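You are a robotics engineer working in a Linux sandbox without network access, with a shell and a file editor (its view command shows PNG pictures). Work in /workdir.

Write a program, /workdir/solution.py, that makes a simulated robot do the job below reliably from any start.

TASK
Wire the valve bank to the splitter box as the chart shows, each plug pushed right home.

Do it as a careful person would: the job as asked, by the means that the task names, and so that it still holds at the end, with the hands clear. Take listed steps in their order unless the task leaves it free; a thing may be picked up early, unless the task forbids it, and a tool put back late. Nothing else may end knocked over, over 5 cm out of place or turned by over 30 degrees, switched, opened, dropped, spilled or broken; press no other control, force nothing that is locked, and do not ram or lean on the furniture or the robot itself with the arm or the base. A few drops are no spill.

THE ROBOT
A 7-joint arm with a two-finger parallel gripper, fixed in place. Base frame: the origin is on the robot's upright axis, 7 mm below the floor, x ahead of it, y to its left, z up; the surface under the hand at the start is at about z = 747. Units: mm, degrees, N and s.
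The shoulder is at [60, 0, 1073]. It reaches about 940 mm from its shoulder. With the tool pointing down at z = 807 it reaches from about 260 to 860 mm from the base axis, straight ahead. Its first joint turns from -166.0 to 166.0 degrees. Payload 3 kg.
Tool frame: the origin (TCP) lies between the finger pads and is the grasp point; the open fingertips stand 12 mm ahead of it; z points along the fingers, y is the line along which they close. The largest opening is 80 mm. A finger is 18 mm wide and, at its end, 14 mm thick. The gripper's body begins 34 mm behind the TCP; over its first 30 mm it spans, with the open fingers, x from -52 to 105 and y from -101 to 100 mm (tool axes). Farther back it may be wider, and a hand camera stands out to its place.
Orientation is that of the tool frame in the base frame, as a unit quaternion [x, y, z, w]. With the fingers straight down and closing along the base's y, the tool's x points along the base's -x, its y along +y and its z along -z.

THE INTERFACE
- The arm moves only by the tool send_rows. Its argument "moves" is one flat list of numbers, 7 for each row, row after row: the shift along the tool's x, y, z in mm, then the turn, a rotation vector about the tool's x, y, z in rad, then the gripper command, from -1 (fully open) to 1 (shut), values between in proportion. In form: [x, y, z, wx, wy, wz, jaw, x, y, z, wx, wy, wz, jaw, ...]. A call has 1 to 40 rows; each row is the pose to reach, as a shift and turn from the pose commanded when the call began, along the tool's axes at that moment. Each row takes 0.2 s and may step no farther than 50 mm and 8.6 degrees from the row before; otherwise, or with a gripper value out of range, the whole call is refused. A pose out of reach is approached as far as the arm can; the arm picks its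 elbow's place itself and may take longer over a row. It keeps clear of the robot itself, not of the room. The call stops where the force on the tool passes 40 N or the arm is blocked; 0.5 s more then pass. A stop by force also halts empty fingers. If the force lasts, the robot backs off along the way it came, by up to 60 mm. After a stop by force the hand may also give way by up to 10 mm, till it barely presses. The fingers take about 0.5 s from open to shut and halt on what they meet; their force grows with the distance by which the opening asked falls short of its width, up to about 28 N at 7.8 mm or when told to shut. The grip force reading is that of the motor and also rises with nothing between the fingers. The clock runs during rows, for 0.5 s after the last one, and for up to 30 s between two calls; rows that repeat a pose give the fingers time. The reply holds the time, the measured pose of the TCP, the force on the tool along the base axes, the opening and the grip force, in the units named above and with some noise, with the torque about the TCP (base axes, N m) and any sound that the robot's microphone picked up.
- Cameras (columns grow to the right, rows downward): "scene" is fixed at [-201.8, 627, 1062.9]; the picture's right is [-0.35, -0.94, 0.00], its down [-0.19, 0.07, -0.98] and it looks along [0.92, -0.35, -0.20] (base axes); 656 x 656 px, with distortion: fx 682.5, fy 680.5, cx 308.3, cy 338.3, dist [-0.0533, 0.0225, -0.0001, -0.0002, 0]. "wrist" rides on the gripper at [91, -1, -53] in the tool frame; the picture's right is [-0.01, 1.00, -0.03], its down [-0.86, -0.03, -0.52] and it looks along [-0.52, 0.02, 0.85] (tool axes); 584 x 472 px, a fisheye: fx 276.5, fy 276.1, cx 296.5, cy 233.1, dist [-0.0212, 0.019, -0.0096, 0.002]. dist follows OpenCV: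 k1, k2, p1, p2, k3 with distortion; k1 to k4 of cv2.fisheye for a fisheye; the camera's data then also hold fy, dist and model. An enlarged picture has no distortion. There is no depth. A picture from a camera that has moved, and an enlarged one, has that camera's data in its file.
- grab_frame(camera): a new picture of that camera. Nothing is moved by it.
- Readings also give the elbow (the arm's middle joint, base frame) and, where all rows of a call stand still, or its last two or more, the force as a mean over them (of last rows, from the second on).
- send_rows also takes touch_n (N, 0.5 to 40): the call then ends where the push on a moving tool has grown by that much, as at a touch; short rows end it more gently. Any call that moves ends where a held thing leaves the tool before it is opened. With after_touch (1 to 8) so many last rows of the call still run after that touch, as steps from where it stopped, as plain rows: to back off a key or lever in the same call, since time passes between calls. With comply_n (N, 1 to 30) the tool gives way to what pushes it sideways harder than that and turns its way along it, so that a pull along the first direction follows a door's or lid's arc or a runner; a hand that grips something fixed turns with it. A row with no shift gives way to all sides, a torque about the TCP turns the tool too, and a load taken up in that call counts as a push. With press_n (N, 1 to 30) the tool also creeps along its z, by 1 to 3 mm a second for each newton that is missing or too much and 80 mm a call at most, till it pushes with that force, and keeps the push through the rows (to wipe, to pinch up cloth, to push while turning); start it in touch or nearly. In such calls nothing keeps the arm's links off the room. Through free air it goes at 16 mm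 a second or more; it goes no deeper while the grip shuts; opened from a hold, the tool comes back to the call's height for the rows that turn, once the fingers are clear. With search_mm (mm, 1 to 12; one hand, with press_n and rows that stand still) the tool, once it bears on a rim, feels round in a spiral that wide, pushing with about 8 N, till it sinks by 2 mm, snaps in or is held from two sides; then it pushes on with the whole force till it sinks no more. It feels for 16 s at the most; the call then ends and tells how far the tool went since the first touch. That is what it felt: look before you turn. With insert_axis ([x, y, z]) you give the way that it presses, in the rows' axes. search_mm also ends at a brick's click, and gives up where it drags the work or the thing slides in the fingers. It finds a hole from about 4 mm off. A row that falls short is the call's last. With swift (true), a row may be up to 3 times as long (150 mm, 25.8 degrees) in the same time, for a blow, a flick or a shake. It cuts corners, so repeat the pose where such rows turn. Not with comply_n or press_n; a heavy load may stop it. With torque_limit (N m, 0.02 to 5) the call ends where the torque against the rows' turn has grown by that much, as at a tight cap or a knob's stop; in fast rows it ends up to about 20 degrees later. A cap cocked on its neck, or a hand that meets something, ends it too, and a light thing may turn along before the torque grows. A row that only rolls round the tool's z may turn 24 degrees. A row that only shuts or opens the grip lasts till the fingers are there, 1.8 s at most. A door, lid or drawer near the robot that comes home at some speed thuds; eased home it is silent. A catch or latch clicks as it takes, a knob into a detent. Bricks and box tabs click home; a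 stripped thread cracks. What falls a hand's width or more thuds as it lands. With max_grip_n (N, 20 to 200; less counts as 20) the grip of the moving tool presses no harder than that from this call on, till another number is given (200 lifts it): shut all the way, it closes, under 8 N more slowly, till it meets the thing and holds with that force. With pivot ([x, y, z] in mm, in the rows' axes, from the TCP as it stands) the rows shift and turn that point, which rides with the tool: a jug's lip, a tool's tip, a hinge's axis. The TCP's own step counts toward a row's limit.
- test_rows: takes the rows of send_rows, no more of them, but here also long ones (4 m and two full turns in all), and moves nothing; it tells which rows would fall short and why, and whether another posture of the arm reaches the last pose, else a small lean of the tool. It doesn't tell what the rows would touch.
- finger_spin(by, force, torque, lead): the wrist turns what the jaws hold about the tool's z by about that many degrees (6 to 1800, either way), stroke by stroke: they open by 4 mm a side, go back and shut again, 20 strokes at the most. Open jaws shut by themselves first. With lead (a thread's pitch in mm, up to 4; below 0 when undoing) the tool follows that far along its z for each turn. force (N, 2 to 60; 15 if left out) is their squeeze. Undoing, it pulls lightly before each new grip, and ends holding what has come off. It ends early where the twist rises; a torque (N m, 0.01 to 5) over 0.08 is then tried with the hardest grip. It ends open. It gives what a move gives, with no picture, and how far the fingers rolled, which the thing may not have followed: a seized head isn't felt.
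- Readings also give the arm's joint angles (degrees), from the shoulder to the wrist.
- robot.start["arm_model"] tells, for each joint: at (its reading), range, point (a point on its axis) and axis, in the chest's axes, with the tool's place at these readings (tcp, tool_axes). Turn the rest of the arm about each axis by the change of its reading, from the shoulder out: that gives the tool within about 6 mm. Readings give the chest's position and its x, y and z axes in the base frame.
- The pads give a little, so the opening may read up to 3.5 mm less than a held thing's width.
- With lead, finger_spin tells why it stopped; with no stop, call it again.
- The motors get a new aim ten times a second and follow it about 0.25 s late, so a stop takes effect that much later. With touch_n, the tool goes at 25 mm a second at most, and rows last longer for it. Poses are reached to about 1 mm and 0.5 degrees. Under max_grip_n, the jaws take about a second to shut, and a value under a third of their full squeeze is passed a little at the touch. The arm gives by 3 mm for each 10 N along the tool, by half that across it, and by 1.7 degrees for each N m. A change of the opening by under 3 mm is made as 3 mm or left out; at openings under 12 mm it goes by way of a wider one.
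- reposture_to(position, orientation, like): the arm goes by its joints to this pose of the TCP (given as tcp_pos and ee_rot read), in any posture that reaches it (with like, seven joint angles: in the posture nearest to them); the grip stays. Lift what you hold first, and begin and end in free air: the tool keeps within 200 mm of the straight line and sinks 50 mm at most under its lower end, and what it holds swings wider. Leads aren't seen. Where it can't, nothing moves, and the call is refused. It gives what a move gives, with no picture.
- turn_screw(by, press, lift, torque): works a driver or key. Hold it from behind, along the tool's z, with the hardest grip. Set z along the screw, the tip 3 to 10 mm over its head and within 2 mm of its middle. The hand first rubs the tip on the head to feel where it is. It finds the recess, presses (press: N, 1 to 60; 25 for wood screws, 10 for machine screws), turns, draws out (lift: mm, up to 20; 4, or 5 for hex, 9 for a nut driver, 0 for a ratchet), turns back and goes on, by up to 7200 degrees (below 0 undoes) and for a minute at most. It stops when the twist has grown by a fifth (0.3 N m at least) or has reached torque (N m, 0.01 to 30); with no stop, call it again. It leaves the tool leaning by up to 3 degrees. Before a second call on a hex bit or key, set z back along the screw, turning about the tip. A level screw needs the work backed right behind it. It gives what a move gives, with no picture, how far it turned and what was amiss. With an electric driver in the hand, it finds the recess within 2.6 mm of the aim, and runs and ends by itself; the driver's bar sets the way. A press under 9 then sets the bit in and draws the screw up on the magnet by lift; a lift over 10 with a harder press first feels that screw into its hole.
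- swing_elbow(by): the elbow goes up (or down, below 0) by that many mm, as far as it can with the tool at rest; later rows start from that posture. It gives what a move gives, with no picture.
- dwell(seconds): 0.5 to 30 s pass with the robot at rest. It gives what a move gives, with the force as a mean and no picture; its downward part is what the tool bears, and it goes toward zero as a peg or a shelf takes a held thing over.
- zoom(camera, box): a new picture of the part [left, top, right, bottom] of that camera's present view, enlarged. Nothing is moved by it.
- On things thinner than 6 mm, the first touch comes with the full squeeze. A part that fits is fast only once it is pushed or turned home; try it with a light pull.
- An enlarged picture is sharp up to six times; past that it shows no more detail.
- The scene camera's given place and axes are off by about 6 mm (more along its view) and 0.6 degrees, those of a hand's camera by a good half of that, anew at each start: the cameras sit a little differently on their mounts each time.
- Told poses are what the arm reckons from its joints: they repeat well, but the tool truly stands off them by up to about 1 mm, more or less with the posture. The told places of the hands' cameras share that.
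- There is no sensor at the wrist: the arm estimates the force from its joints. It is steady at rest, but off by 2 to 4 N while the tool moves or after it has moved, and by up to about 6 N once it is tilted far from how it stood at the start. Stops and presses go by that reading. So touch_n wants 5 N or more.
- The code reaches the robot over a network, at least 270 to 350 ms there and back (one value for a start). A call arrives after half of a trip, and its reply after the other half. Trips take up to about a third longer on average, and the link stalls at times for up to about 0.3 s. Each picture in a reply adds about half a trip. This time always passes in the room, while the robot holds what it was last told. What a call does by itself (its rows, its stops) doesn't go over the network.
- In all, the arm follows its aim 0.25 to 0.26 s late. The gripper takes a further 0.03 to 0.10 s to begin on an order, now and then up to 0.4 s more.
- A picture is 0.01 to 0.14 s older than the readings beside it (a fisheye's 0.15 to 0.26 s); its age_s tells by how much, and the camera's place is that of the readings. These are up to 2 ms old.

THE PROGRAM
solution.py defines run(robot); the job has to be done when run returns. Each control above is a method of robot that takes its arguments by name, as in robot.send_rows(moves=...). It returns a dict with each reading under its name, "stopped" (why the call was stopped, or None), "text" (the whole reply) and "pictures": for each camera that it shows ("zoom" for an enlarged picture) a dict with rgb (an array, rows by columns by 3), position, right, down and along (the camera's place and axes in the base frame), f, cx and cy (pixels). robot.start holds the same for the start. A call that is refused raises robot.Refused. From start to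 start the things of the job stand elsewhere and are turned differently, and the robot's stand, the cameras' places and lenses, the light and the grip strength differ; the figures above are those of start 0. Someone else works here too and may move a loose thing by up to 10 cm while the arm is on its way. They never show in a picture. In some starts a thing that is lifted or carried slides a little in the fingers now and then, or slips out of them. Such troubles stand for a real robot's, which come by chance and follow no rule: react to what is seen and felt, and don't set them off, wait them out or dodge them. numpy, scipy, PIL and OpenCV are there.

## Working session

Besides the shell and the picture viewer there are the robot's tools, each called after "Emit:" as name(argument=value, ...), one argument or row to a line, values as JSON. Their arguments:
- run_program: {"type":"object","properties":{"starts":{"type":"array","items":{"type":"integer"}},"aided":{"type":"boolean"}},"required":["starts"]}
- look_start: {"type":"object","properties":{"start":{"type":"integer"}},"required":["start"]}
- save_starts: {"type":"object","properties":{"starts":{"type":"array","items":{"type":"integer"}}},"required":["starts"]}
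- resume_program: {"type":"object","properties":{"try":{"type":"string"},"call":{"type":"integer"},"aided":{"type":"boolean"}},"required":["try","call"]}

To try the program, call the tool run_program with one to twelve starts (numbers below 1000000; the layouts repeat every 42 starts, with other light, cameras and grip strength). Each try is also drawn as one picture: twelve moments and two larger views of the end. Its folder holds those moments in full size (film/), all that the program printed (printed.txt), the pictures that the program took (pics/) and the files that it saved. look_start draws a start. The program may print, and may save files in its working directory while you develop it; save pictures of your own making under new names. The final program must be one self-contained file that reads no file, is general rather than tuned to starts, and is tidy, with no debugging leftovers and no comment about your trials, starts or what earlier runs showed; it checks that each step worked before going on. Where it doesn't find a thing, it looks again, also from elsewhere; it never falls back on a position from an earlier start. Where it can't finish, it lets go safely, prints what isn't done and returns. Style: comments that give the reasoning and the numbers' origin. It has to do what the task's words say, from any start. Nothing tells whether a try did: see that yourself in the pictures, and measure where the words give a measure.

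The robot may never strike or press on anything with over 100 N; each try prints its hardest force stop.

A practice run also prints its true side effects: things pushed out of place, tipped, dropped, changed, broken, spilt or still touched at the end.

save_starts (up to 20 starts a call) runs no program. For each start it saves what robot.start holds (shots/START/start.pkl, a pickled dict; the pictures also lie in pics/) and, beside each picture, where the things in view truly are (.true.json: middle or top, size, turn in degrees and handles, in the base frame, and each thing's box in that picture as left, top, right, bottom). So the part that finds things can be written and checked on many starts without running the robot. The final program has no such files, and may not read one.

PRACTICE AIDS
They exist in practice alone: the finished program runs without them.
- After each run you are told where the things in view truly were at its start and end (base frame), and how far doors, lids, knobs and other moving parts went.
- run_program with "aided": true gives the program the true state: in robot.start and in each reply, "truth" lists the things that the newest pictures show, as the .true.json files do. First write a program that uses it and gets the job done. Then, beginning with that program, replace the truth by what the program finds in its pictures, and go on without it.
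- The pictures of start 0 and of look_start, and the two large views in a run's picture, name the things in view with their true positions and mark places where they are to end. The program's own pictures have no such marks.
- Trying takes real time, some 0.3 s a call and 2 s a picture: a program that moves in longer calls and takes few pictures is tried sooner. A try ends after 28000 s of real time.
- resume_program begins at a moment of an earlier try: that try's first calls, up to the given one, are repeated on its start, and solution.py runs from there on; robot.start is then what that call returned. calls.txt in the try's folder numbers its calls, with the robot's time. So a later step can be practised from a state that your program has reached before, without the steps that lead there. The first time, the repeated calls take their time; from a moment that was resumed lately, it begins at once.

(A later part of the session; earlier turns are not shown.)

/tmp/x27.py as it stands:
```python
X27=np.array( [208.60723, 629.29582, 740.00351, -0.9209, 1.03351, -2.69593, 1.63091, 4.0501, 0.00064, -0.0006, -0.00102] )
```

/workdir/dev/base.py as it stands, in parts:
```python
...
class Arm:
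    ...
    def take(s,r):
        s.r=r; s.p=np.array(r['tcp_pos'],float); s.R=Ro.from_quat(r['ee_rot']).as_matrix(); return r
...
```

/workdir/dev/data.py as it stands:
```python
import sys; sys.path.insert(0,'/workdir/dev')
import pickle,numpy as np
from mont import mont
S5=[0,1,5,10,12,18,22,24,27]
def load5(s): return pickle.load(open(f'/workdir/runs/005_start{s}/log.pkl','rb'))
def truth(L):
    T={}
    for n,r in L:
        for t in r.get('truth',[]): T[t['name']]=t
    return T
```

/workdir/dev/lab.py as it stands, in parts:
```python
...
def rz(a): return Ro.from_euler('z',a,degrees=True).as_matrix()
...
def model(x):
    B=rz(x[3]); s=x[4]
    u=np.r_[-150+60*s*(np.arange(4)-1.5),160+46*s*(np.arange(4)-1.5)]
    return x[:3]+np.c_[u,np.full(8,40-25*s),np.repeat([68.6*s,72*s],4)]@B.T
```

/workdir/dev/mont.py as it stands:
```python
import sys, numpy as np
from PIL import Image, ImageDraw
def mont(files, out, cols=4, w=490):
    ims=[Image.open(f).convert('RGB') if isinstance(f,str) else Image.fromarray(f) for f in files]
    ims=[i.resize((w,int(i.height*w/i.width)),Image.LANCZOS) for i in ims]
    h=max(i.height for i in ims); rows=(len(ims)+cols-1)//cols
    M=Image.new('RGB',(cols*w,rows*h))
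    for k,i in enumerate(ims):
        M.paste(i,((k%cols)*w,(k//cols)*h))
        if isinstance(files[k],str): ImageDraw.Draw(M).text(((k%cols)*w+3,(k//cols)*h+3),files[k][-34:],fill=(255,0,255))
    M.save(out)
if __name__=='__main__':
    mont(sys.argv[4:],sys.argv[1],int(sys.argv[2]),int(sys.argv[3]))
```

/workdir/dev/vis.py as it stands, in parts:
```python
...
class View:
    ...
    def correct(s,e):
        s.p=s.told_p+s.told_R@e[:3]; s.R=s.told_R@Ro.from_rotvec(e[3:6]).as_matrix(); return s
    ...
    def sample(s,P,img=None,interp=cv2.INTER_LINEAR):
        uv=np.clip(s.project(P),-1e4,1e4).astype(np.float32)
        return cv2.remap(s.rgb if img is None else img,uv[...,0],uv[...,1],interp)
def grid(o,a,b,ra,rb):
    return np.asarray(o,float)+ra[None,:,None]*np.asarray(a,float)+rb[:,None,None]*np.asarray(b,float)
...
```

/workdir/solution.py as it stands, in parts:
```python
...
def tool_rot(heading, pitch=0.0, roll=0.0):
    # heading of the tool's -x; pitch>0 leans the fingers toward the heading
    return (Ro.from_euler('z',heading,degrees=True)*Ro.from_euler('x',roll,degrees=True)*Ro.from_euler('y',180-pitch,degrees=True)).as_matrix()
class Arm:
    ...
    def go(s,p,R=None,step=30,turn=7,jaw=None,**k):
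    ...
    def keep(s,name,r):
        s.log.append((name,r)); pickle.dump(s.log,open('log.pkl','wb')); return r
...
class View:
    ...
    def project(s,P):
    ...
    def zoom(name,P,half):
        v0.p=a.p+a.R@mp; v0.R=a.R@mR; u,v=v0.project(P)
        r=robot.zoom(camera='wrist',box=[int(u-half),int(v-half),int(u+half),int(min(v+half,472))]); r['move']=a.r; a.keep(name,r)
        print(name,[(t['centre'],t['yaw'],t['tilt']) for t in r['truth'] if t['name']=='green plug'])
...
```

View /tmp/m1.png

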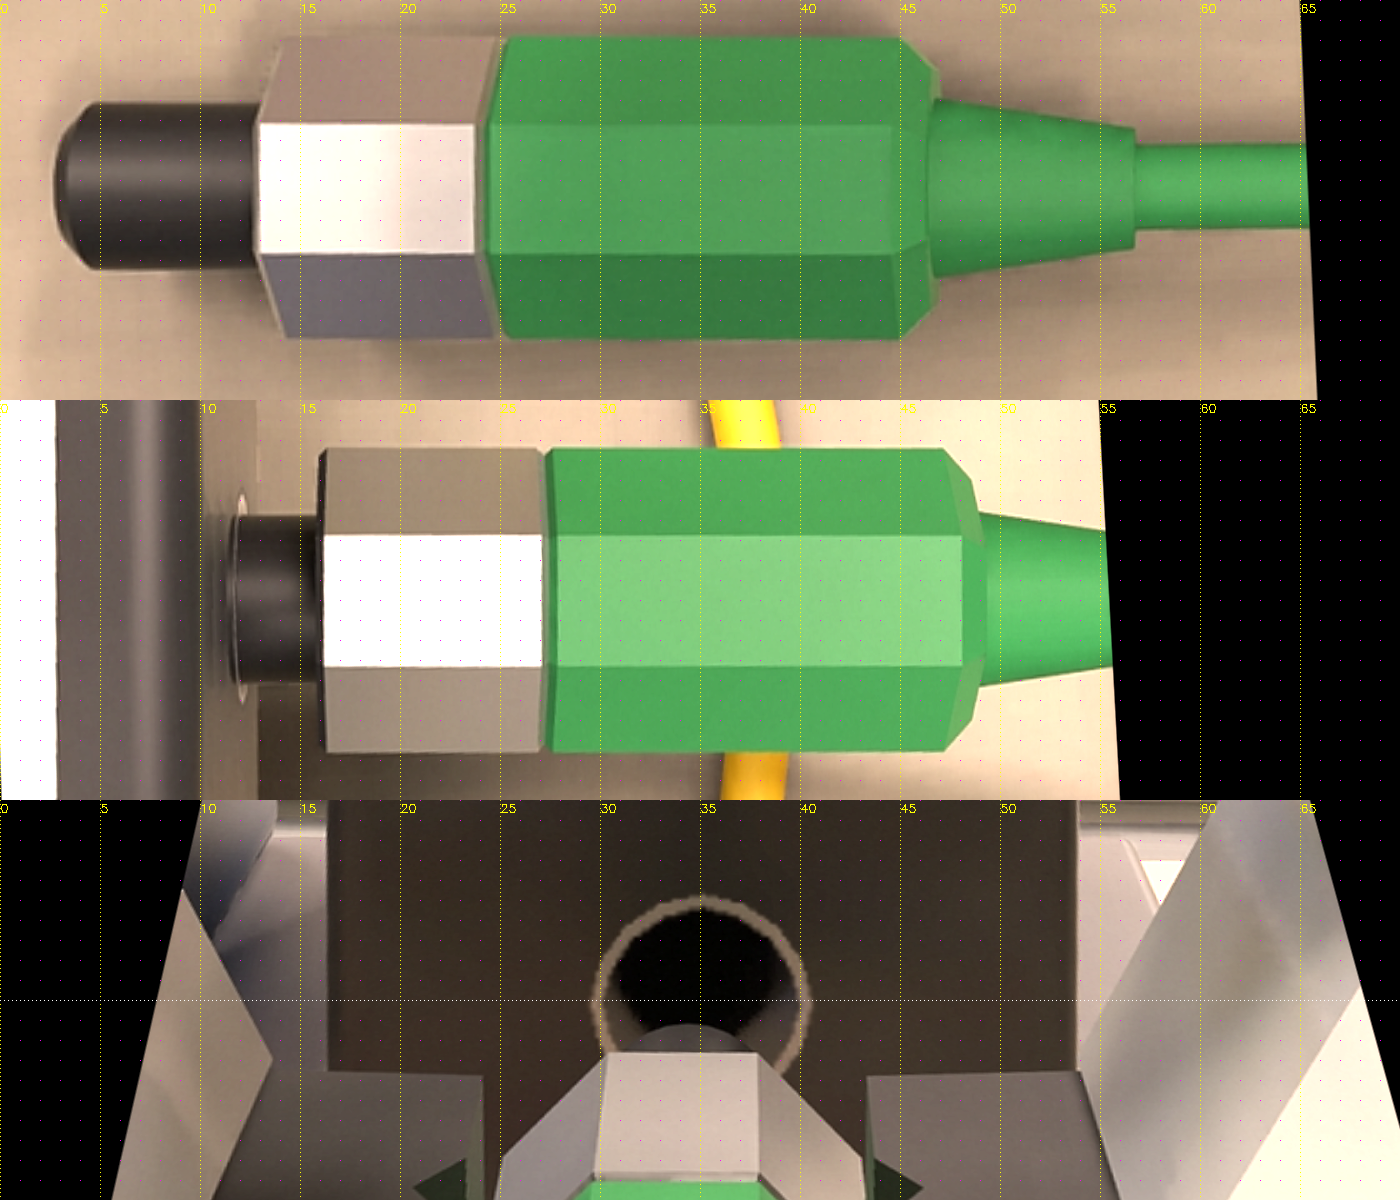

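```bash
cd /workdir; (cat dev/base.py dev/vis.py; tail -n +2 dev/lab.py; cat /tmp/x27.py) > /tmp/head.py; cp /tmp/head.py solution.py; cat >> solution.py <<'E'
def run(robot):
    a=Arm(robot); a.jaw=1; x=X27; B=rz(x[3]); s=x[4]; H=x[3]+90
    def extra(r): print(r['tcp_pos'],r['ft_force'],r['gripper_width'],[l for l in r['text'].split('\n') if not l.startswith(('time_s','tcp_pos','ee_rot','ft_force','joint','elbow','chest','gripper_','moment'))])
    def step(d,**k):
        d=list(map(float,a.R.T@B@np.array(d)))
        r=a.take(robot.send_rows(moves=(d+[0,0,0,1])*3,**k)); extra(r); return r
    def tr(): print([(t['centre'],t['yaw'],t['tilt']) for t in robot.grab_frame(camera='wrist')['truth'] if t['name']=='green plug'])
    step([.6,7,1.7])
    for k in range(16):
        r=step([0,1,0])
        if 'snap' in r['text']: tr(); print(r.keys())
        if r['stopped'] or abs(np.dot(r['ft_force'],B[:,1]))>32: break
    tr()
    for k in range(16):
        r=step([0,-1,0])
        if r['stopped']: break
    tr()
E
```

```text
(no output)
```

Emit:
resume_program(
  try="006_start27",
  call=15,
  aided=true,
)

```text
start 27: the program ran to its end; ended at 70 s after 36 calls; force stops 0; side effects: wl green lead a is still touched; picture: runs/007_start27/film.png
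truly, at the start (base frame, mm): yellow lead middle [223.0, 587.0, 742.0]; yellow plug middle [-73.0, 591.0, 747.0], turned 89.0 degrees; yellow plug middle [518.0, 582.0, 747.0], turned -91.0 degrees; red lead middle [187.0, 553.0, 742.0]; red plug middle [-108.0, 558.0, 747.0], turned 89.0 degrees; red plug middle [482.0, 549.0, 747.0], turned -91.0 degrees; green lead middle [231.0, 530.0, 742.0]; green plug middle [-61.0, 524.0, 747.0], turned 82.0 degrees; green plug middle [524.0, 515.0, 747.0], turned -99.0 degrees; blue lead middle [191.0, 485.0, 742.0]; blue plug middle [-104.0, 490.0, 747.0], turned 89.0 degrees; blue plug middle [486.0, 481.0, 747.0], turned -91.0 degrees; valve bank middle [59.0, 670.0, 777.0], turned -1.0 degrees
truly, at the end (base frame, mm): yellow lead middle [223.0, 587.0, 742.0]; yellow plug middle [-73.0, 591.0, 747.0], turned 89.0 degrees; yellow plug middle [518.0, 582.0, 747.0], turned -91.0 degrees; red lead middle [187.0, 554.0, 742.0]; red plug middle [-108.0, 558.0, 747.0], turned 89.0 degrees; red plug middle [483.0, 549.0, 747.0], turned -90.0 degrees; green lead middle [258.0, 516.0, 754.0]; green plug middle [151.0, 596.0, 791.0], turned -1.0 degrees; green plug middle [520.0, 509.0, 747.0], turned -100.0 degrees; blue lead middle [191.0, 485.0, 742.0]; blue plug middle [-104.0, 490.0, 747.0], turned 89.0 degrees; blue plug middle [486.0, 481.0, 747.0], turned -91.0 degrees; wiring board middle [208.0, 629.0, 735.0], turned -1.0 degrees; valve bank middle [59.0, 671.0, 777.0], turned -1.0 degrees; splitter box middle [369.0, 666.0, 776.0], turned -1.0 degrees; wiring chart middle [212.0, 914.0, 859.0], turned -2.0 degrees
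 ['mean force: [-0.16, -4.3, 1.54]']
[151.6, 596.5, 797.3] [-0.8, -6.2, 2.4] 14.5 ['mean force: [-0.84, -6.22, 2.43]']
[151.5, 596.9, 797.3] [0.7, -8.1, 2.9] 14.5 ['mean force: [0.41, -8.11, 2.69]']
[151.5, 597.3, 797.2] [-0.2, -10.5, 3.5] 14.5 ['mean force: [-0.12, -10.65, 3.49]']
[151.5, 597.5, 797.2] [-0.3, -12.2, 3.9] 14.5 ['mean force: [-0.34, -12.2, 3.92]']
[151.7, 598.2, 797.3] [-1.3, -14.2, 4.1] 14.5 ['mean force: [-1.29, -14.37, 4.19]']
[151.6, 598.6, 797.3] [0.0, -16.0, 4.4] 14.5 ['mean force: [0.03, -16.08, 4.55]']
[151.6, 600.6, 797.4] [-0.7, -14.2, 3.6] 14.5 ['mean force: [-0.64, -14.6, 3.75]']
[151.8, 601.3, 797.4] [0.3, -14.1, 3.6] 14.5 ['mean force: [0.18, -14.43, 3.65]', 'heard: snap']
[([151.0, 606.0, 791.0], -1.0, 90), ([520.0, 509.0, 747.0], -100.0, 90)]
dict_keys(['stopped', 'text', 'time_s', 'tcp_pos', 'ee_rot', 'ft_force', 'mean force', 'moment', 'gripper_width', 'gripper_force', 'joint angles', 'elbow', "joints allow a turn about the tool's z of", 'chest position', 'chest axes', 'heard', 'truth', 'pictures'])
[([151.0, 606.0, 791.0], -1.0, 90), ([520.0, 509.0, 747.0], -100.0, 90)]
[151.8, 601.4, 797.3] [0.8, -9.8, 2.2] 14.5 ['mean force: [0.75, -9.76, 2.13]']
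[151.8, 601.5, 797.3] [0.2, -5.8, 0.8] 14.5 ['mean force: [0.3, -5.76, 0.84]']
[151.8, 601.5, 797.3] [0.3, -5.7, 0.7] 14.5 ['mean force: [0.32, -5.73, 0.8]']
[151.8, 601.6, 797.3] [-0.2, -0.9, -2.3] 14.5 ['mean force: [-0.17, -0.95, -2.32]']
[151.8, 601.6, 797.2] [0.4, 1.9, -1.2] 14.5 ['mean force: [0.46, 1.5, -1.33]']
[151.8, 601.5, 797.3] [0.1, 7.2, -4.3] 14.5 ['mean force: [0.13, 7.18, -4.4]']
[151.8, 601.5, 797.2] [1.0, 10.0, -5.3] 14.5 ['mean force: [1.06, 10.04, -5.29]']
[151.8, 601.4, 797.2] [0.7, 14.2, -6.5] 14.5 ['mean force: [0.64, 14.23, -6.52]']
[151.8, 601.3, 797.2] [1.5, 17.1, -7.3] 14.5 ['mean force: [1.58, 17.2, -7.45]']
[151.5, 600.4, 797.2] [0.9, 17.8, -7.2] 14.5 ['mean force: [1.04, 18.22, -7.35]']
[151.4, 600.3, 797.3] [1.0, 17.5, -7.1] 14.5 ['mean force: [0.9, 17.6, -7.15]']
[151.3, 598.8, 797.3] [1.0, 17.9, -6.9] 14.5 ['mean force: [1.02, 17.94, -6.92]']
[151.6, 594.0, 797.7] [0.1, 5.7, -2.8] 14.5 ['mean force: [0.16, 6.53, -2.73]', 'heard: pop']
[151.5, 591.8, 797.5] [0.0, 2.4, -0.7] 14.5 ['mean force: [-0.11, 2.62, -0.75]']
[151.4, 591.8, 797.4] [0.1, 2.4, -0.8] 14.5 ['mean force: [0.03, 2.39, -0.77]']
[151.6, 590.5, 797.6] [-0.2, 2.1, -1.3] 14.5 ['mean force: [-0.1, 2.08, -1.21]']
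[([151.0, 596.0, 791.0], -1.0, 90), ([520.0, 509.0, 747.0], -100.0, 90)]
```

```bash
cd /workdir; head -8 runs/007_start27/printed.txt | cut -c1-50; cp /tmp/head.py solution.py; cat >> solution.py <<'E'
def run(robot):
    a=Arm(robot); a.jaw=1; x=X27; B=rz(x[3]); s=x[4]; H=x[3]+90
    def extra(r): print(r['time_s'],r['tcp_pos'],r['ft_force'],r['gripper_width'],[l for l in r['text'].split('\n') if not l.startswith(('time_s','tcp_pos','ee_rot','ft_force','joint','elbow','chest','gripper_','moment','mean'))])
    def step(d,n=2,**k):
        d=list(map(float,a.R.T@B@np.array(d)))
        r=a.take(robot.send_rows(moves=(d+[0,0,0,1])*n,**k)); extra(r); return r
    def tr(): print([(t['centre'],t['yaw'],t['tilt']) for t in robot.grab_frame(camera='wrist')['truth'] if t['name']=='green plug'][0])
    def ramp(d,n,**k):
        d=a.R.T@B@np.array(d)
        r=a.take(robot.send_rows(moves=[float(q) for i in range(1,n+1) for q in [*(d*i/n),0,0,0,1]],**k)); extra(r); return r
    step([.6,7,1.7]); p0=a.p.copy()
    ramp([0,14,0],14)
    for k in range(3): step([0,1.5,0])
    tr()
    ramp([0,-20,0],14); tr()
    ramp([0,10,0],10,touch_n=6)
    step([0,0,0],10,press_n=28,insert_axis=[-1,0,0]); tr()
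    step([0,0,0]); step([0,-1,0]);step([0,-1,0])
    ramp([0,-14,0],14); tr()
    ramp([1.5,0,-1.5],2)
    ramp([0,12,0],10,touch_n=6)
    step([0,0,0],10,press_n=28,insert_axis=[-1,0,0],search_mm=4); tr()
    step([0,0,0])
E
```

```text
[151.7, 590.1, 797.7] [0.5, 2.0, -0.3] 14.5 ['mean
[151.5, 591.5, 797.7] [0.4, 1.9, -0.3] 14.5 ['mean
[151.5, 591.5, 797.8] [0.6, 1.8, -0.3] 14.5 ['mean
[151.3, 592.3, 797.6] [1.2, 0.2, -0.8] 14.5 ['mean
[151.5, 593.2, 797.3] [-0.5, -1.0, -0.4] 14.5 ['me
[151.5, 593.9, 797.0] [0.0, -3.2, 0.2] 14.5 ['mean
[151.6, 594.2, 797.1] [-0.1, -4.0, -0.9] 14.5 ['me
[151.6, 595.4, 797.5] [-0.8, -3.3, 1.2] 14.5 ['mea
```

Emit:
resume_program(
  try="006_start27",
  call=15,
  aided=true,
)

```text
start 27: the program ran to its end; ended at 61 s after 21 calls; force stops 0; side effects: wl green lead a is still touched; picture: runs/008_start27/film.png
truly, at the start (base frame, mm): yellow lead middle [223.0, 587.0, 742.0]; yellow plug middle [-73.0, 591.0, 747.0], turned 89.0 degrees; yellow plug middle [518.0, 582.0, 747.0], turned -91.0 degrees; red lead middle [187.0, 553.0, 742.0]; red plug middle [-108.0, 558.0, 747.0], turned 89.0 degrees; red plug middle [482.0, 549.0, 747.0], turned -91.0 degrees; green lead middle [231.0, 530.0, 742.0]; green plug middle [-61.0, 524.0, 747.0], turned 82.0 degrees; green plug middle [524.0, 515.0, 747.0], turned -99.0 degrees; blue lead middle [191.0, 485.0, 742.0]; blue plug middle [-104.0, 490.0, 747.0], turned 89.0 degrees; blue plug middle [486.0, 481.0, 747.0], turned -91.0 degrees; valve bank middle [59.0, 670.0, 777.0], turned -1.0 degrees
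truly, at the end (base frame, mm): yellow lead middle [223.0, 587.0, 742.0]; yellow plug middle [-73.0, 591.0, 747.0], turned 89.0 degrees; yellow plug middle [518.0, 582.0, 747.0], turned -91.0 degrees; red lead middle [187.0, 554.0, 742.0]; red plug middle [-108.0, 558.0, 747.0], turned 89.0 degrees; red plug middle [483.0, 549.0, 747.0], turned -90.0 degrees; green lead middle [257.0, 519.0, 754.0]; green plug middle [150.0, 607.0, 791.0], turned -3.0 degrees; green plug middle [520.0, 509.0, 747.0], turned -100.0 degrees; blue lead middle [191.0, 485.0, 742.0]; blue plug middle [-104.0, 490.0, 747.0], turned 89.0 degrees; blue plug middle [486.0, 481.0, 747.0], turned -91.0 degrees; wiring board middle [208.0, 629.0, 735.0], turned -1.0 degrees; valve bank middle [59.0, 671.0, 777.0], turned -1.0 degrees; splitter box middle [369.0, 666.0, 776.0], turned -1.0 degrees; wiring chart middle [212.0, 914.0, 859.0], turned -2.0 degrees
21.9 [151.7, 590.1, 797.6] [0.4, 2.0, -0.3] 14.5 []
25.5 [151.6, 599.5, 797.6] [-1.0, -15.5, 4.7] 14.5 []
26.7 [151.5, 600.5, 797.6] [-0.2, -14.9, 4.5] 14.5 []
28.0 [151.5, 602.2, 797.5] [-1.2, -14.8, 4.3] 14.5 ['heard: snap']
29.2 [151.5, 602.6, 797.5] [-1.4, -18.2, 5.8] 14.5 []
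([151.0, 608.0, 791.0], -1.0, 90)
33.3 [150.9, 588.6, 797.4] [1.0, 1.5, -0.4] 14.5 ['heard: pop']
([151.0, 594.0, 791.0], -1.0, 90)
36.5 [151.6, 594.3, 797.2] [0.3, 1.6, 0.2] 14.5 ["stopped in row 9: the force on the tool changed by as much as was asked; the commanded pose now lies on the row's line, as far along as the tool got"]
39.3 [151.7, 602.9, 797.4] [-2.4, -29.8, 9.4] 14.5 ['heard: snap']
([151.0, 608.0, 791.0], -1.0, 90)
41.0 [151.7, 603.1, 797.4] [-2.2, -29.3, 9.3] 14.5 []
42.2 [151.7, 603.2, 797.3] [-0.3, -24.2, 7.8] 14.5 []
43.5 [151.7, 603.3, 797.3] [-0.7, -19.9, 6.5] 14.5 []
47.1 [151.5, 601.6, 796.9] [2.3, 15.8, -7.0] 14.5 []
([151.0, 607.0, 790.0], -1.0, 91)
48.8 [151.7, 601.4, 796.8] [-0.9, 14.2, -3.2] 14.5 []
50.9 [151.8, 601.4, 796.8] [-1.4, -0.2, 2.3] 14.5 ["stopped in row 6: the force on the tool changed by as much as was asked; the commanded pose now lies on the row's line, as far along as the tool got"]
59.1 [150.7, 602.7, 798.0] [0.1, 0.0, 1.3] 14.5 ['the tool went since the first touch: [-1.2, 1.2, 0.9]', 'stopped in row 10: it sank and bears again, or is held from two sides; the commanded pose is now the measured one']
([150.0, 607.0, 791.0], -3.0, 89)
60.8 [150.7, 602.7, 798.0] [0.9, 1.1, 0.4] 14.5 []
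```

```bash
cd /workdir; cp /tmp/head.py solution.py; sed -i "s/^        print('go'.*/        if r['stopped'] and 'touch_n' not in k: print('go',np.round(p,1),'->',s.p,r['stopped'],r['joint angles'])/" solution.py; cat >> solution.py <<'E'
def run(robot):
    a=Arm(robot); a.jaw=1; x=X27; B=rz(x[3]); s=x[4]; H=x[3]+90
    W=lambda u,v,z: x[:3]+B@np.array([u,v,z])
    face=40-45*s
    def probe(name,p0,p1,h,pitch=0):
        R=tool_rot(H+h,pitch)
        a.go(W(p0[0],p0[1],110),R); a.go(W(*p0),R,step=15)
        r=a.go(W(*p1),R,step=2.5,touch_n=6); q=(a.p-x[:3])@B
        print(name,q.round(1),'to face',round(face-q[1],1),'to top',round(72*s-q[2],1),r['ft_force'],bool(r['stopped']))
        a.go(W(*p0),R); a.go(W(p0[0],p0[1],110),R)
    def pic(name):
        r=robot.start; u,v=View(r['pictures']['scene']).project(a.p+[0,0,50])
        r=robot.zoom(camera='scene',box=[int(u-80),int(v-80),int(u+80),int(v+80)]); r['move']=a.r; a.keep(name,r)
    probe('back',(160,-70,22),(160,-15,22),0)
    probe('backoff',(330,-10,40),(330,-10,5),0)
    probe('back end',(330,-70,32),(330,-15,32),0)
    probe('end',(160,-130,22),(160,-90,22),90)
    probe('end2',(160,-130,22),(160,-90,22),-90)
    probe('under',(160,-60,70),(160,-60,25),-90)
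    probe('cam',(320,15,70),(320,15,20),90+180-360)  if 0 else None
    probe('cam',(0,15,70),(0,15,20),90)
    probe('lean',(160,-90,25),(160,-15,25),0,-30)
    c=robot.start['pictures']['scene']['position']; P=W(100,-120,130); d=P-c; h=np.degrees(np.arctan2(d[1],d[0]))
    a.go(P,tool_rot(h),jaw=0.45); pic('behind')
    a.go(P,tool_rot(h-90)); pic('side')
E
```

```text
(no output)
```

Emit:
run_program(
  starts=[27],
  aided=true,
)

```text
start 27: the program ran to its end; ended at 96 s after 44 calls; force stops 0; side effects: none; picture: runs/009_start27/film.png
truly, at the start (base frame, mm): yellow lead middle [223.0, 587.0, 742.0]; yellow plug middle [-73.0, 591.0, 747.0], turned 89.0 degrees; yellow plug middle [518.0, 582.0, 747.0], turned -91.0 degrees; red lead middle [187.0, 553.0, 742.0]; red plug middle [-108.0, 558.0, 747.0], turned 89.0 degrees; red plug middle [482.0, 549.0, 747.0], turned -91.0 degrees; green lead middle [231.0, 530.0, 742.0]; green plug middle [-61.0, 524.0, 747.0], turned 82.0 degrees; green plug middle [524.0, 515.0, 747.0], turned -99.0 degrees; blue lead middle [191.0, 485.0, 742.0]; blue plug middle [-104.0, 490.0, 747.0], turned 89.0 degrees; blue plug middle [486.0, 481.0, 747.0], turned -91.0 degrees; valve bank middle [59.0, 670.0, 777.0], turned -1.0 degrees
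truly, at the end (base frame, mm): yellow lead middle [223.0, 587.0, 742.0]; yellow plug middle [-73.0, 591.0, 747.0], turned 89.0 degrees; yellow plug middle [518.0, 582.0, 747.0], turned -91.0 degrees; red lead middle [187.0, 553.0, 742.0]; red plug middle [-108.0, 558.0, 747.0], turned 89.0 degrees; red plug middle [482.0, 549.0, 747.0], turned -91.0 degrees; green lead middle [231.0, 530.0, 742.0]; green plug middle [-61.0, 524.0, 747.0], turned 82.0 degrees; green plug middle [524.0, 515.0, 747.0], turned -99.0 degrees; blue lead middle [191.0, 485.0, 742.0]; blue plug middle [-104.0, 490.0, 747.0], turned 89.0 degrees; blue plug middle [486.0, 481.0, 747.0], turned -91.0 degrees; splitter box middle [369.0, 666.0, 776.0], turned -1.0 degrees; wiring board middle [208.0, 629.0, 735.0], turned -1.0 degrees; valve bank middle [59.0, 670.0, 777.0], turned -1.0 degrees; wiring chart middle [212.0, 914.0, 859.0], turned -2.0 degrees
back [160.7 -58.3  23.4] to face 51.8 to top 51.0 [0.6, 1.4, 0.8] True
backoff [330.   -8.8  39. ] to face 2.3 to top 35.4 [-0.5, 0.9, 1.7] True
back end [329.2 -23.8  31.5] to face 17.3 to top 42.9 [-2.0, -0.7, 0.4] True
end [ 159.5 -107.1   22. ] to face 100.6 to top 52.4 [1.0, -0.9, 1.7] True
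end2 [ 160.1 -107.2   22.3] to face 100.7 to top 52.1 [-0.3, -1.7, 2.1] True
under [160.3 -60.   39.4] to face 53.5 to top 35.0 [-0.2, 1.4, 1.2] True
cam [ 0.  15.4 25.7] to face -21.9 to top 48.7 [0.2, 1.6, 1.0] True
lean [161.8 -89.8  27.6] to face 83.3 to top 46.8 [-0.3, 0.6, 0.4] True
```

```bash
cd /workdir/dev; python3 - <<'E'
from data import *; from lab import *
D=dict(pickle.load(open('../runs/009_start27/log.pkl','rb')))
ims=[]
for n,ax in(('behind',1),('side',0)):
    r=D[n]; v=View(r['pictures']['zoom']); p=np.array(r['move']['tcp_pos']); R=Ro.from_quat(r['move']['ee_rot']).as_matrix()
    print(R.T@(v.p-p))
    im=v.sample(grid(p,R[:,ax],R[:,2],np.arange(-130,130,1/3),np.arange(-200,30,1/3)),interp=cv2.INTER_CUBIC)
    im[::30,::30]=255,0,255; im[600,::3]=255,255,0; im[::3,390]=255,255,0
    ims.append(im)
mont(ims,'/tmp/m1.png',2,780)
E
```

```text
[1014.1261783     2.80998005 -468.92649583]
[    1.59223851 -1007.6597697   -479.79548071]
```

View /tmp/m1.png

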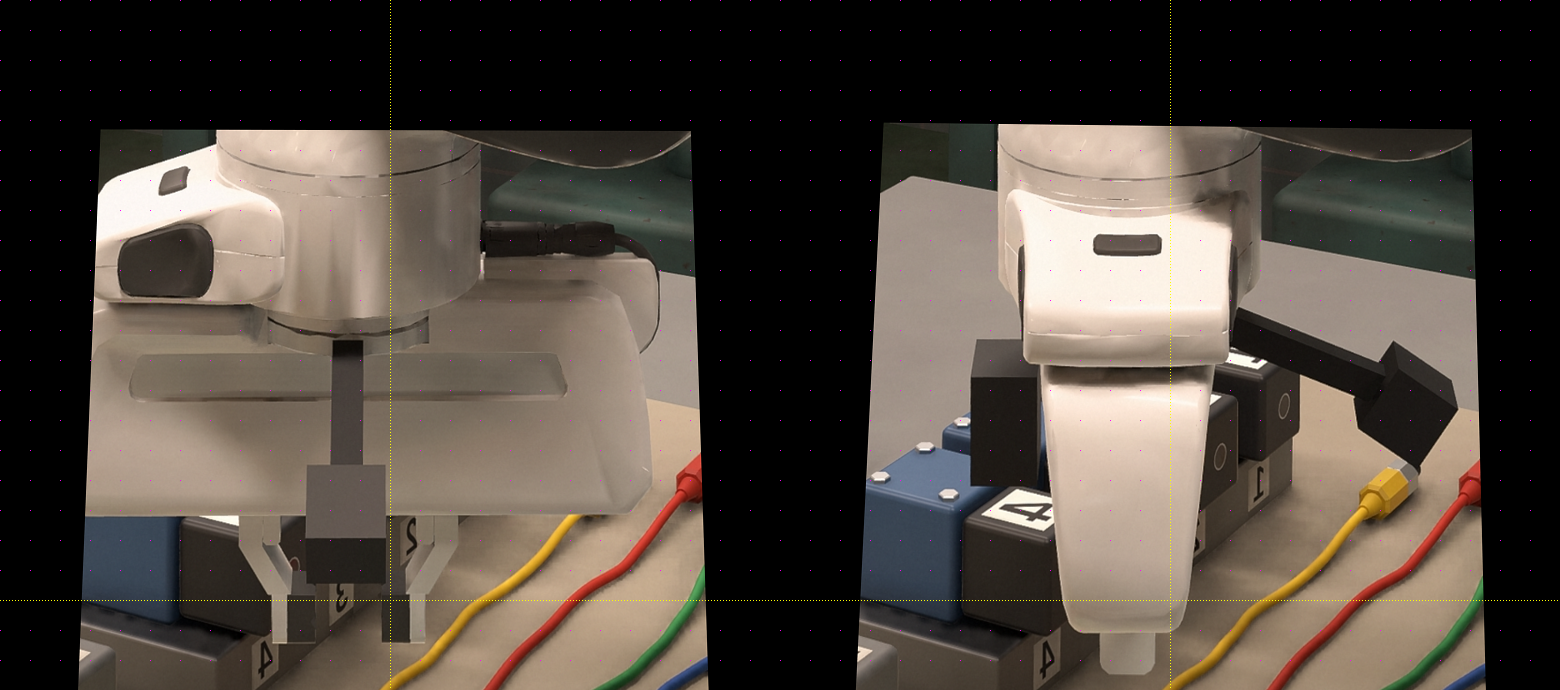

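Emit:
save_starts(
  starts=[42,43,44,45,46,47,48,49,50,51,52,53,54,55,56,57,58,59,60,61],
)

```text
shots/42: start.pkl, pics/000_scene.true.json, pics/000_wrist.true.json
shots/43: start.pkl, pics/000_scene.true.json, pics/000_wrist.true.json
shots/44: start.pkl, pics/000_scene.true.json, pics/000_wrist.true.json
shots/45: start.pkl, pics/000_scene.true.json, pics/000_wrist.true.json
shots/46: start.pkl, pics/000_scene.true.json, pics/000_wrist.true.json
shots/47: start.pkl, pics/000_scene.true.json, pics/000_wrist.true.json
shots/48: start.pkl, pics/000_scene.true.json, pics/000_wrist.true.json
shots/49: start.pkl, pics/000_scene.true.json, pics/000_wrist.true.json
shots/50: start.pkl, pics/000_scene.true.json, pics/000_wrist.true.json
shots/51: start.pkl, pics/000_scene.true.json, pics/000_wrist.true.json
shots/52: start.pkl, pics/000_scene.true.json, pics/000_wrist.true.json
shots/53: start.pkl, pics/000_scene.true.json, pics/000_wrist.true.json
shots/54: start.pkl, pics/000_scene.true.json, pics/000_wrist.true.json
shots/55: start.pkl, pics/000_scene.true.json, pics/000_wrist.true.json
shots/56: start.pkl, pics/000_scene.true.json, pics/000_wrist.true.json
shots/57: start.pkl, pics/000_scene.true.json, pics/000_wrist.true.json
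shots/58: start.pkl, pics/000_scene.true.json, pics/000_wrist.true.json
shots/59: start.pkl, pics/000_scene.true.json, pics/000_wrist.true.json
shots/60: start.pkl, pics/000_scene.true.json, pics/000_wrist.true.json
shots/61: start.pkl, pics/000_scene.true.json, pics/000_wrist.true.json
```

```bash
cd /workdir; python3 - <<'E'
import json,pickle,numpy as np
for s in [0,42,3,45,4,46,12,54,15,57]:
    T={}
    for c in ['scene','wrist']:
        for t in json.load(open(f'shots/{s}/pics/000_{c}.true.json'))['things']:
            T[(t['name'],tuple(t['centre']))]=t
    print(s,[(t['name'][:8],t['centre'],t['size'][0],t.get('yaw')) for t in T.values() if 'bank' in t['name']],[(t['name'][0],[int(x) for x in t['centre'][:2]],int(t.get('yaw'))) for t in T.values() if 'plug' in t['name']][:4])
E
```

```text
0 [('valve ba', [552.0, 546.0, 792.0], 248.0, -46.0)] [('y', [404, 583], 37), ('y', [801, 189], -94), ('r', [368, 570], 67), ('r', [767, 162], -133)]
42 [] [('y', [404, 582], 37), ('y', [801, 189], -94), ('r', [369, 570], 67), ('r', [767, 162], -133)]
3 [('valve ba', [615.0, 440.0, 783.0], 247.0, -48.0)] [('y', [468, 482], 42), ('y', [862, 45], -138), ('r', [419, 485], 42), ('r', [814, 48], -138)]
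45 [] [('y', [468, 482], 42), ('y', [862, 45], -138), ('r', [419, 485], 42), ('r', [814, 48], -138)]
4 [('valve ba', [689.0, 140.0, 778.0], 256.0, -83.0)] [('y', [593, 226], 17), ('y', [668, -334], -161), ('r', [577, 269], 50), ('r', [629, -296], -173)]
46 [] [('y', [593, 226], 17), ('y', [668, -334], -161), ('r', [577, 269], 50), ('r', [629, -296], -173)]
12 [('valve ba', [710.0, -32.0, 787.0], 243.0, -87.0)] [('y', [645, 70], -66), ('y', [666, -431], 167), ('r', [586, 125], 3), ('r', [619, -462], -177)]
54 [('valve ba', [710.0, -32.0, 787.0], 243.0, -87.0)] [('y', [645, 70], -66), ('y', [666, -431], 167), ('r', [586, 125], 3), ('r', [619, -462], -177)]
15 [('valve ba', [704.0, -44.0, 791.0], 231.0, -90.0)] [('y', [615, 71], 17), ('y', [620, -505], -175), ('r', [591, 119], -1), ('r', [586, -466], 179)]
57 [('valve ba', [704.0, -44.0, 791.0], 231.0, -90.0)] [('y', [615, 71], 17), ('y', [620, -504], -175), ('r', [591, 119], 0), ('r', [586, -466], 179)]
```

```bash
cd /workdir/dev; cat > layouts.py <<'E'
from data import *; from lab import *
import json
def layouts():
    out={}
    for s in range(30):
        T={}
        for k in (s,s+42):
            for c in ['scene','wrist']:
                try:
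                    for t in json.load(open(f'/workdir/shots/{k}/pics/000_{c}.true.json'))['things']: T.setdefault(t['name'],t)
                except FileNotFoundError: pass
        if s in S5: T.update(truth(load5(s)))
        P=[t for t in json.load(open(f'/workdir/shots/{s}/pics/000_scene.true.json'))['things'] if 'plug' in t['name']]
        for n,o in (('wiring board',(0,0,0)),('valve bank',(-150,39,0)),('splitter box',(160,39,0))):
            if n in T:
                yaw=T[n]['yaw']; O=np.array(T[n]['centre'])-rz(yaw)@o; break
        else: continue
        sc=P[0]['size'][2]/53; O[2]=np.median([p['centre'][2] for p in P])-7.5*sc
        out[s]=(O,yaw,sc,[(p['name'].split()[0],(p['centre']-O)@rz(yaw),(p['yaw']+90-yaw+90)%360-90) for p in P])
    return out
if __name__=='__main__':
    ims=[]
    for s,(O,yaw,sc,P) in layouts().items():
        im=np.full((230,760,3),230,np.uint8); f=lambda u,v:(int(u+380),int(40-v))
        for k in range(4): u=-150+60*sc*(k-1.5); cv2.rectangle(im,f(u-19*sc,40),f(u+19*sc,40-45*sc),(0,0,0),-1)
        cv2.rectangle(im,f(160-92*sc,40),f(160+92*sc,40-45*sc),(90,90,90),-1)
        c=(np.array([60,0,0])-O)@rz(yaw); cv2.circle(im,f(*c[:2]),795,(255,0,255),1)
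        for n,p,h in P:
            col=dict(red=(220,0,0),green=(0,160,0),blue=(0,0,220),yellow=(220,180,0))[n]
            for a,b,w,cc in((26.5,16.5,4.2,(0,0,0)),(16.5,5,7.5,(140,140,140)),(5,-16.5,7.5,col),(-16.5,-26.5,4,col),(-26,-60,2,col)):
                cv2.fillPoly(im,[np.array([f(*(p+rz(h)@np.array([x,y,0])*sc)[:2]) for x,y in((a,w),(a,-w),(b,-w),(b,w))])],cc)
        cv2.putText(im,str(s),(370,150),0,1,(0,0,0)); ims.append(im)
    mont(ims,'/tmp/m1.png',3,660)
E
python3 layouts.py
```

```text
(no output)
```

View /tmp/m1.png

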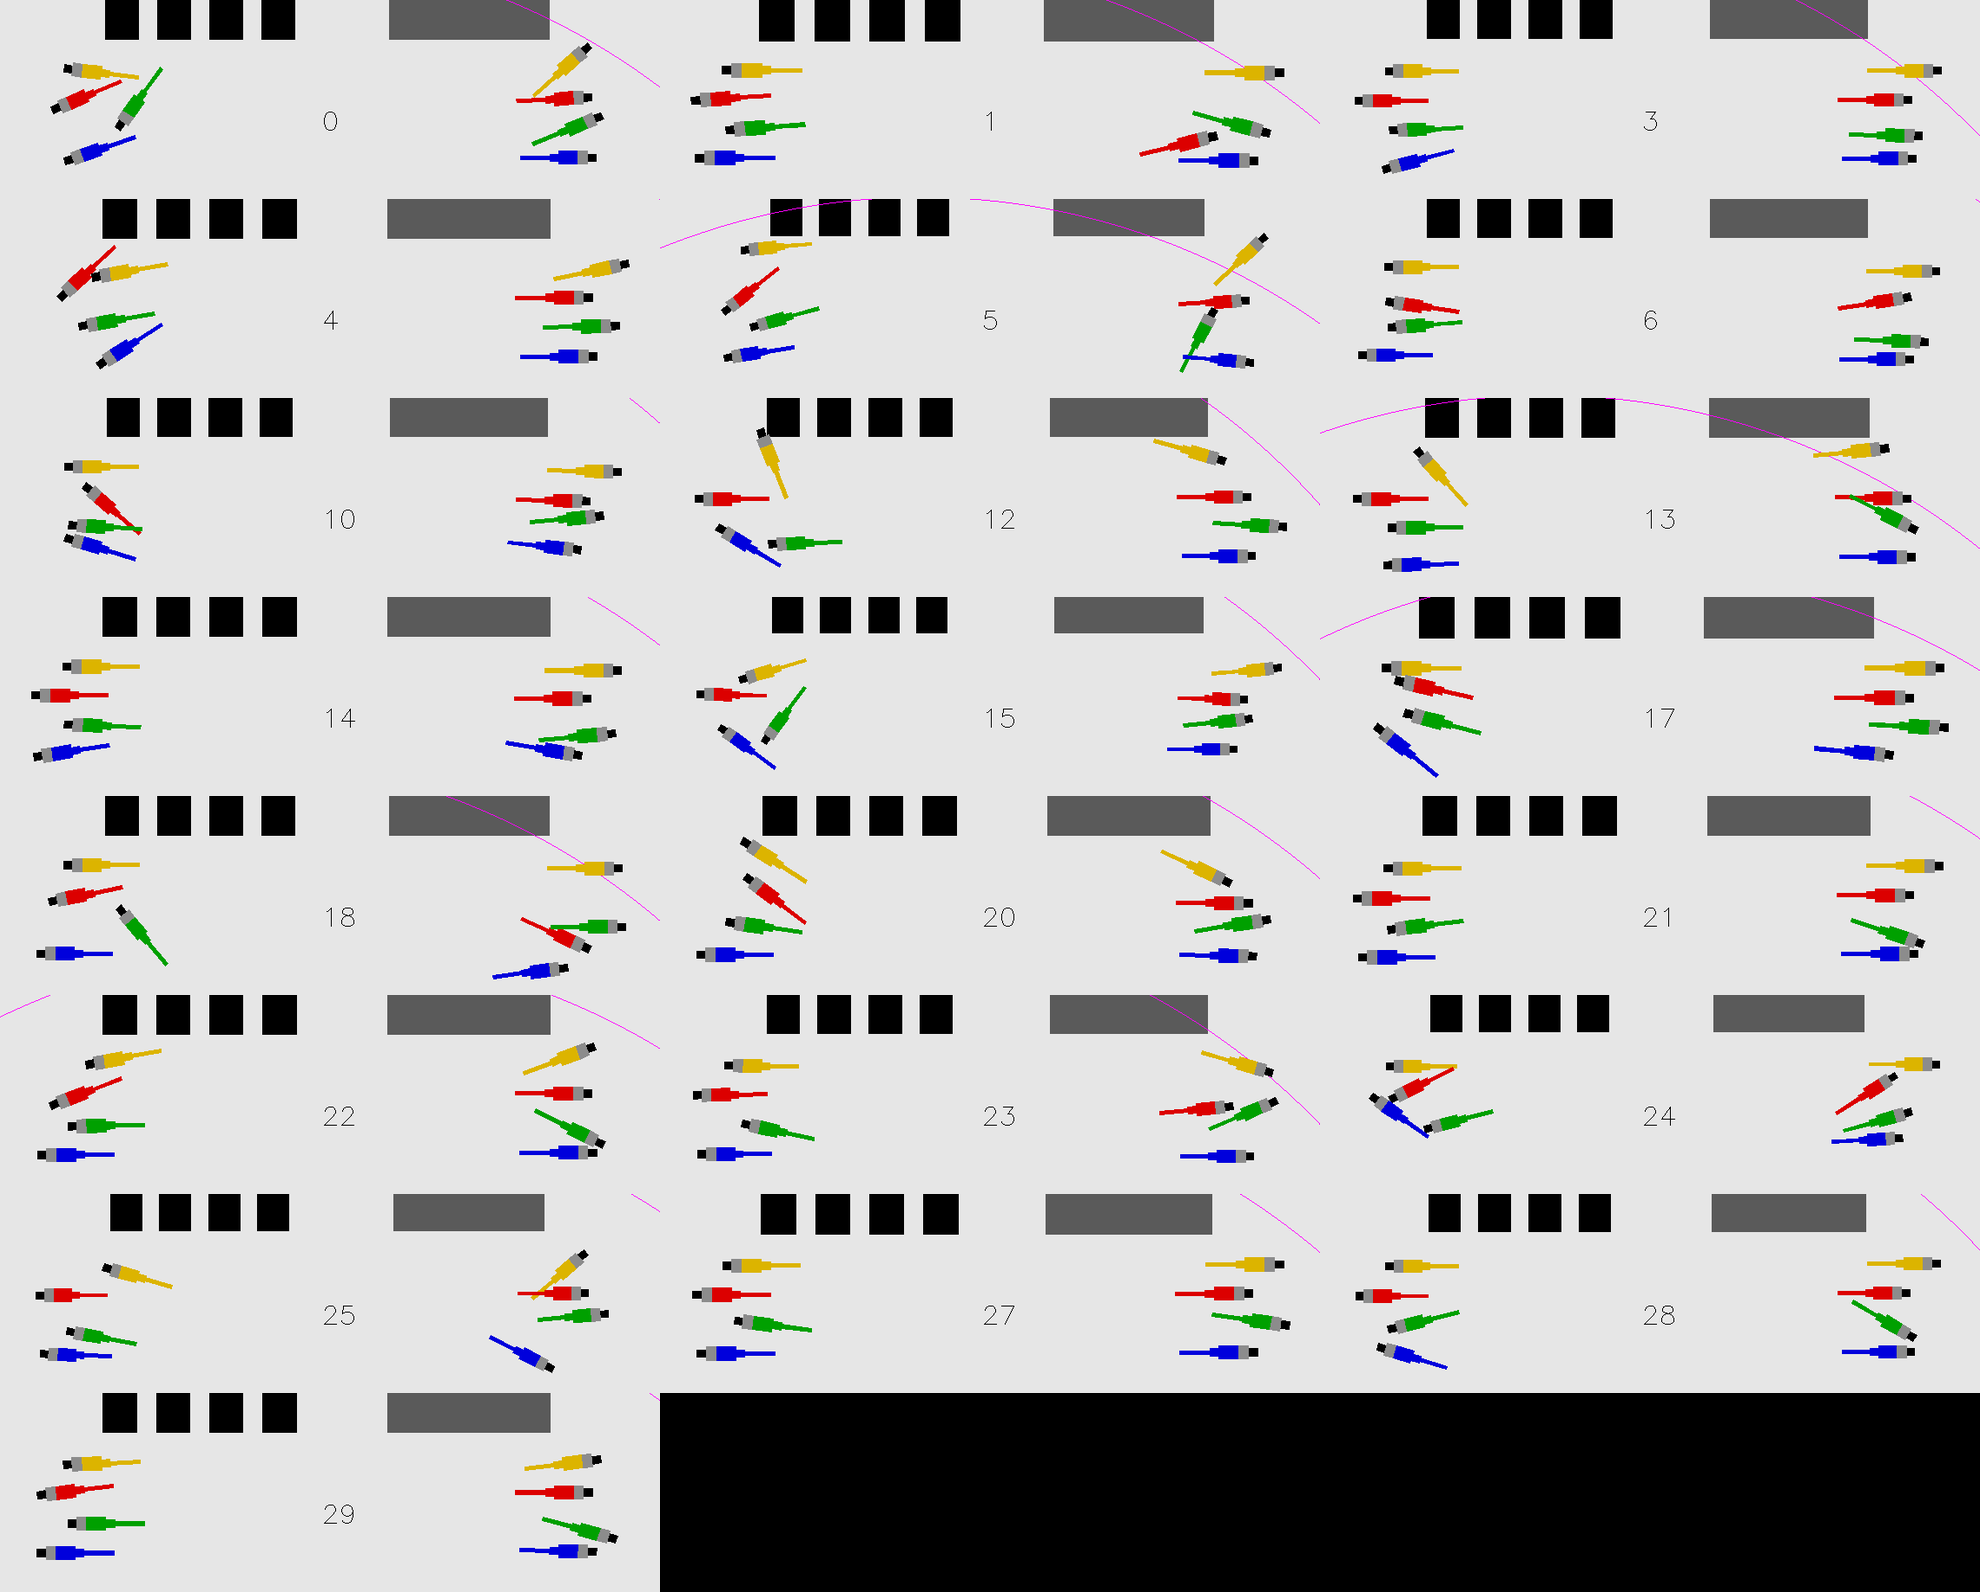

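```bash
cd /workdir/dev; python3 - <<'E'
from data import *; from lab import *
X=pickle.load(open('/tmp/ba5.pkl','rb')); ims=[]
for s in S5:
    D=dict(load5(s)); x=X[s]; B=rz(x[3]); M=model(x)
    v=View(D['s0']['pictures']['wrist']).correct(x[5:11]); r=np.arange(-11,11.,.5)
    px=np.concatenate([v.sample(grid(P,B[:,0],B[:,1],r,r)).reshape(-1,3) for P in M[4:]]).astype(float)
    g=px.mean(1); w=px[g>np.percentile(g,65)].mean(0); mid=px[px.max(1)<240].mean(0)
    print(s,w.round(),(w/w.mean()).round(2),(mid/mid.mean()).round(2))
    H=np.zeros((200,360))
    for n in('pv','ps'):
        v=View(D[n]['pictures']['wrist']).correct(x[5:11])
        im=v.sample(grid(x[:3],B[:,0],B[:,1],np.arange(-380,380.,.5),np.arange(-250,-15,.5))).reshape(-1,3); im=im[im.max(1)>30]/(mid/mid.mean())
        hsv=cv2.cvtColor(im[None].astype(np.float32)/255,cv2.COLOR_RGB2HSV)[0]
        H+=np.histogram2d(hsv[:,1],(hsv[:,0]+30)%360,bins=[200,360],range=[[0,1],[0,360]])[0]
    im=np.dstack([np.clip(np.log1p(H)*50,0,255).astype(np.uint8)]*3); im[::20,::3]=255,0,0; im[::3,::30]=255,0,0; ims.append(im)
mont(ims,'/tmp/m1.png',3,540)
E
```

```text
0 [238. 237. 228.] [1.02 1.01 0.97] [1.02 1.01 0.97]
1 [254. 253. 235.] [1.03 1.02 0.95] [1.11 1.   0.88]
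5 [249. 248. 226.] [1.03 1.03 0.94] [1.04 1.03 0.93]
10 [209. 197. 172.] [1.09 1.02 0.89] [1.09 1.02 0.88]
12 [227. 209. 188.] [1.09 1.   0.9 ] [1.1 1.  0.9]
18 [212. 218. 225.] [0.97 1.   1.03] [0.97 1.   1.04]
22 [237. 236. 230.] [1.01 1.01 0.98] [1.02 1.01 0.97]
24 [253. 244. 226.] [1.05 1.01 0.94] [1.08 1.01 0.92]
27 [226. 235. 201.] [1.02 1.07 0.91] [1.03 1.07 0.9 ]
```

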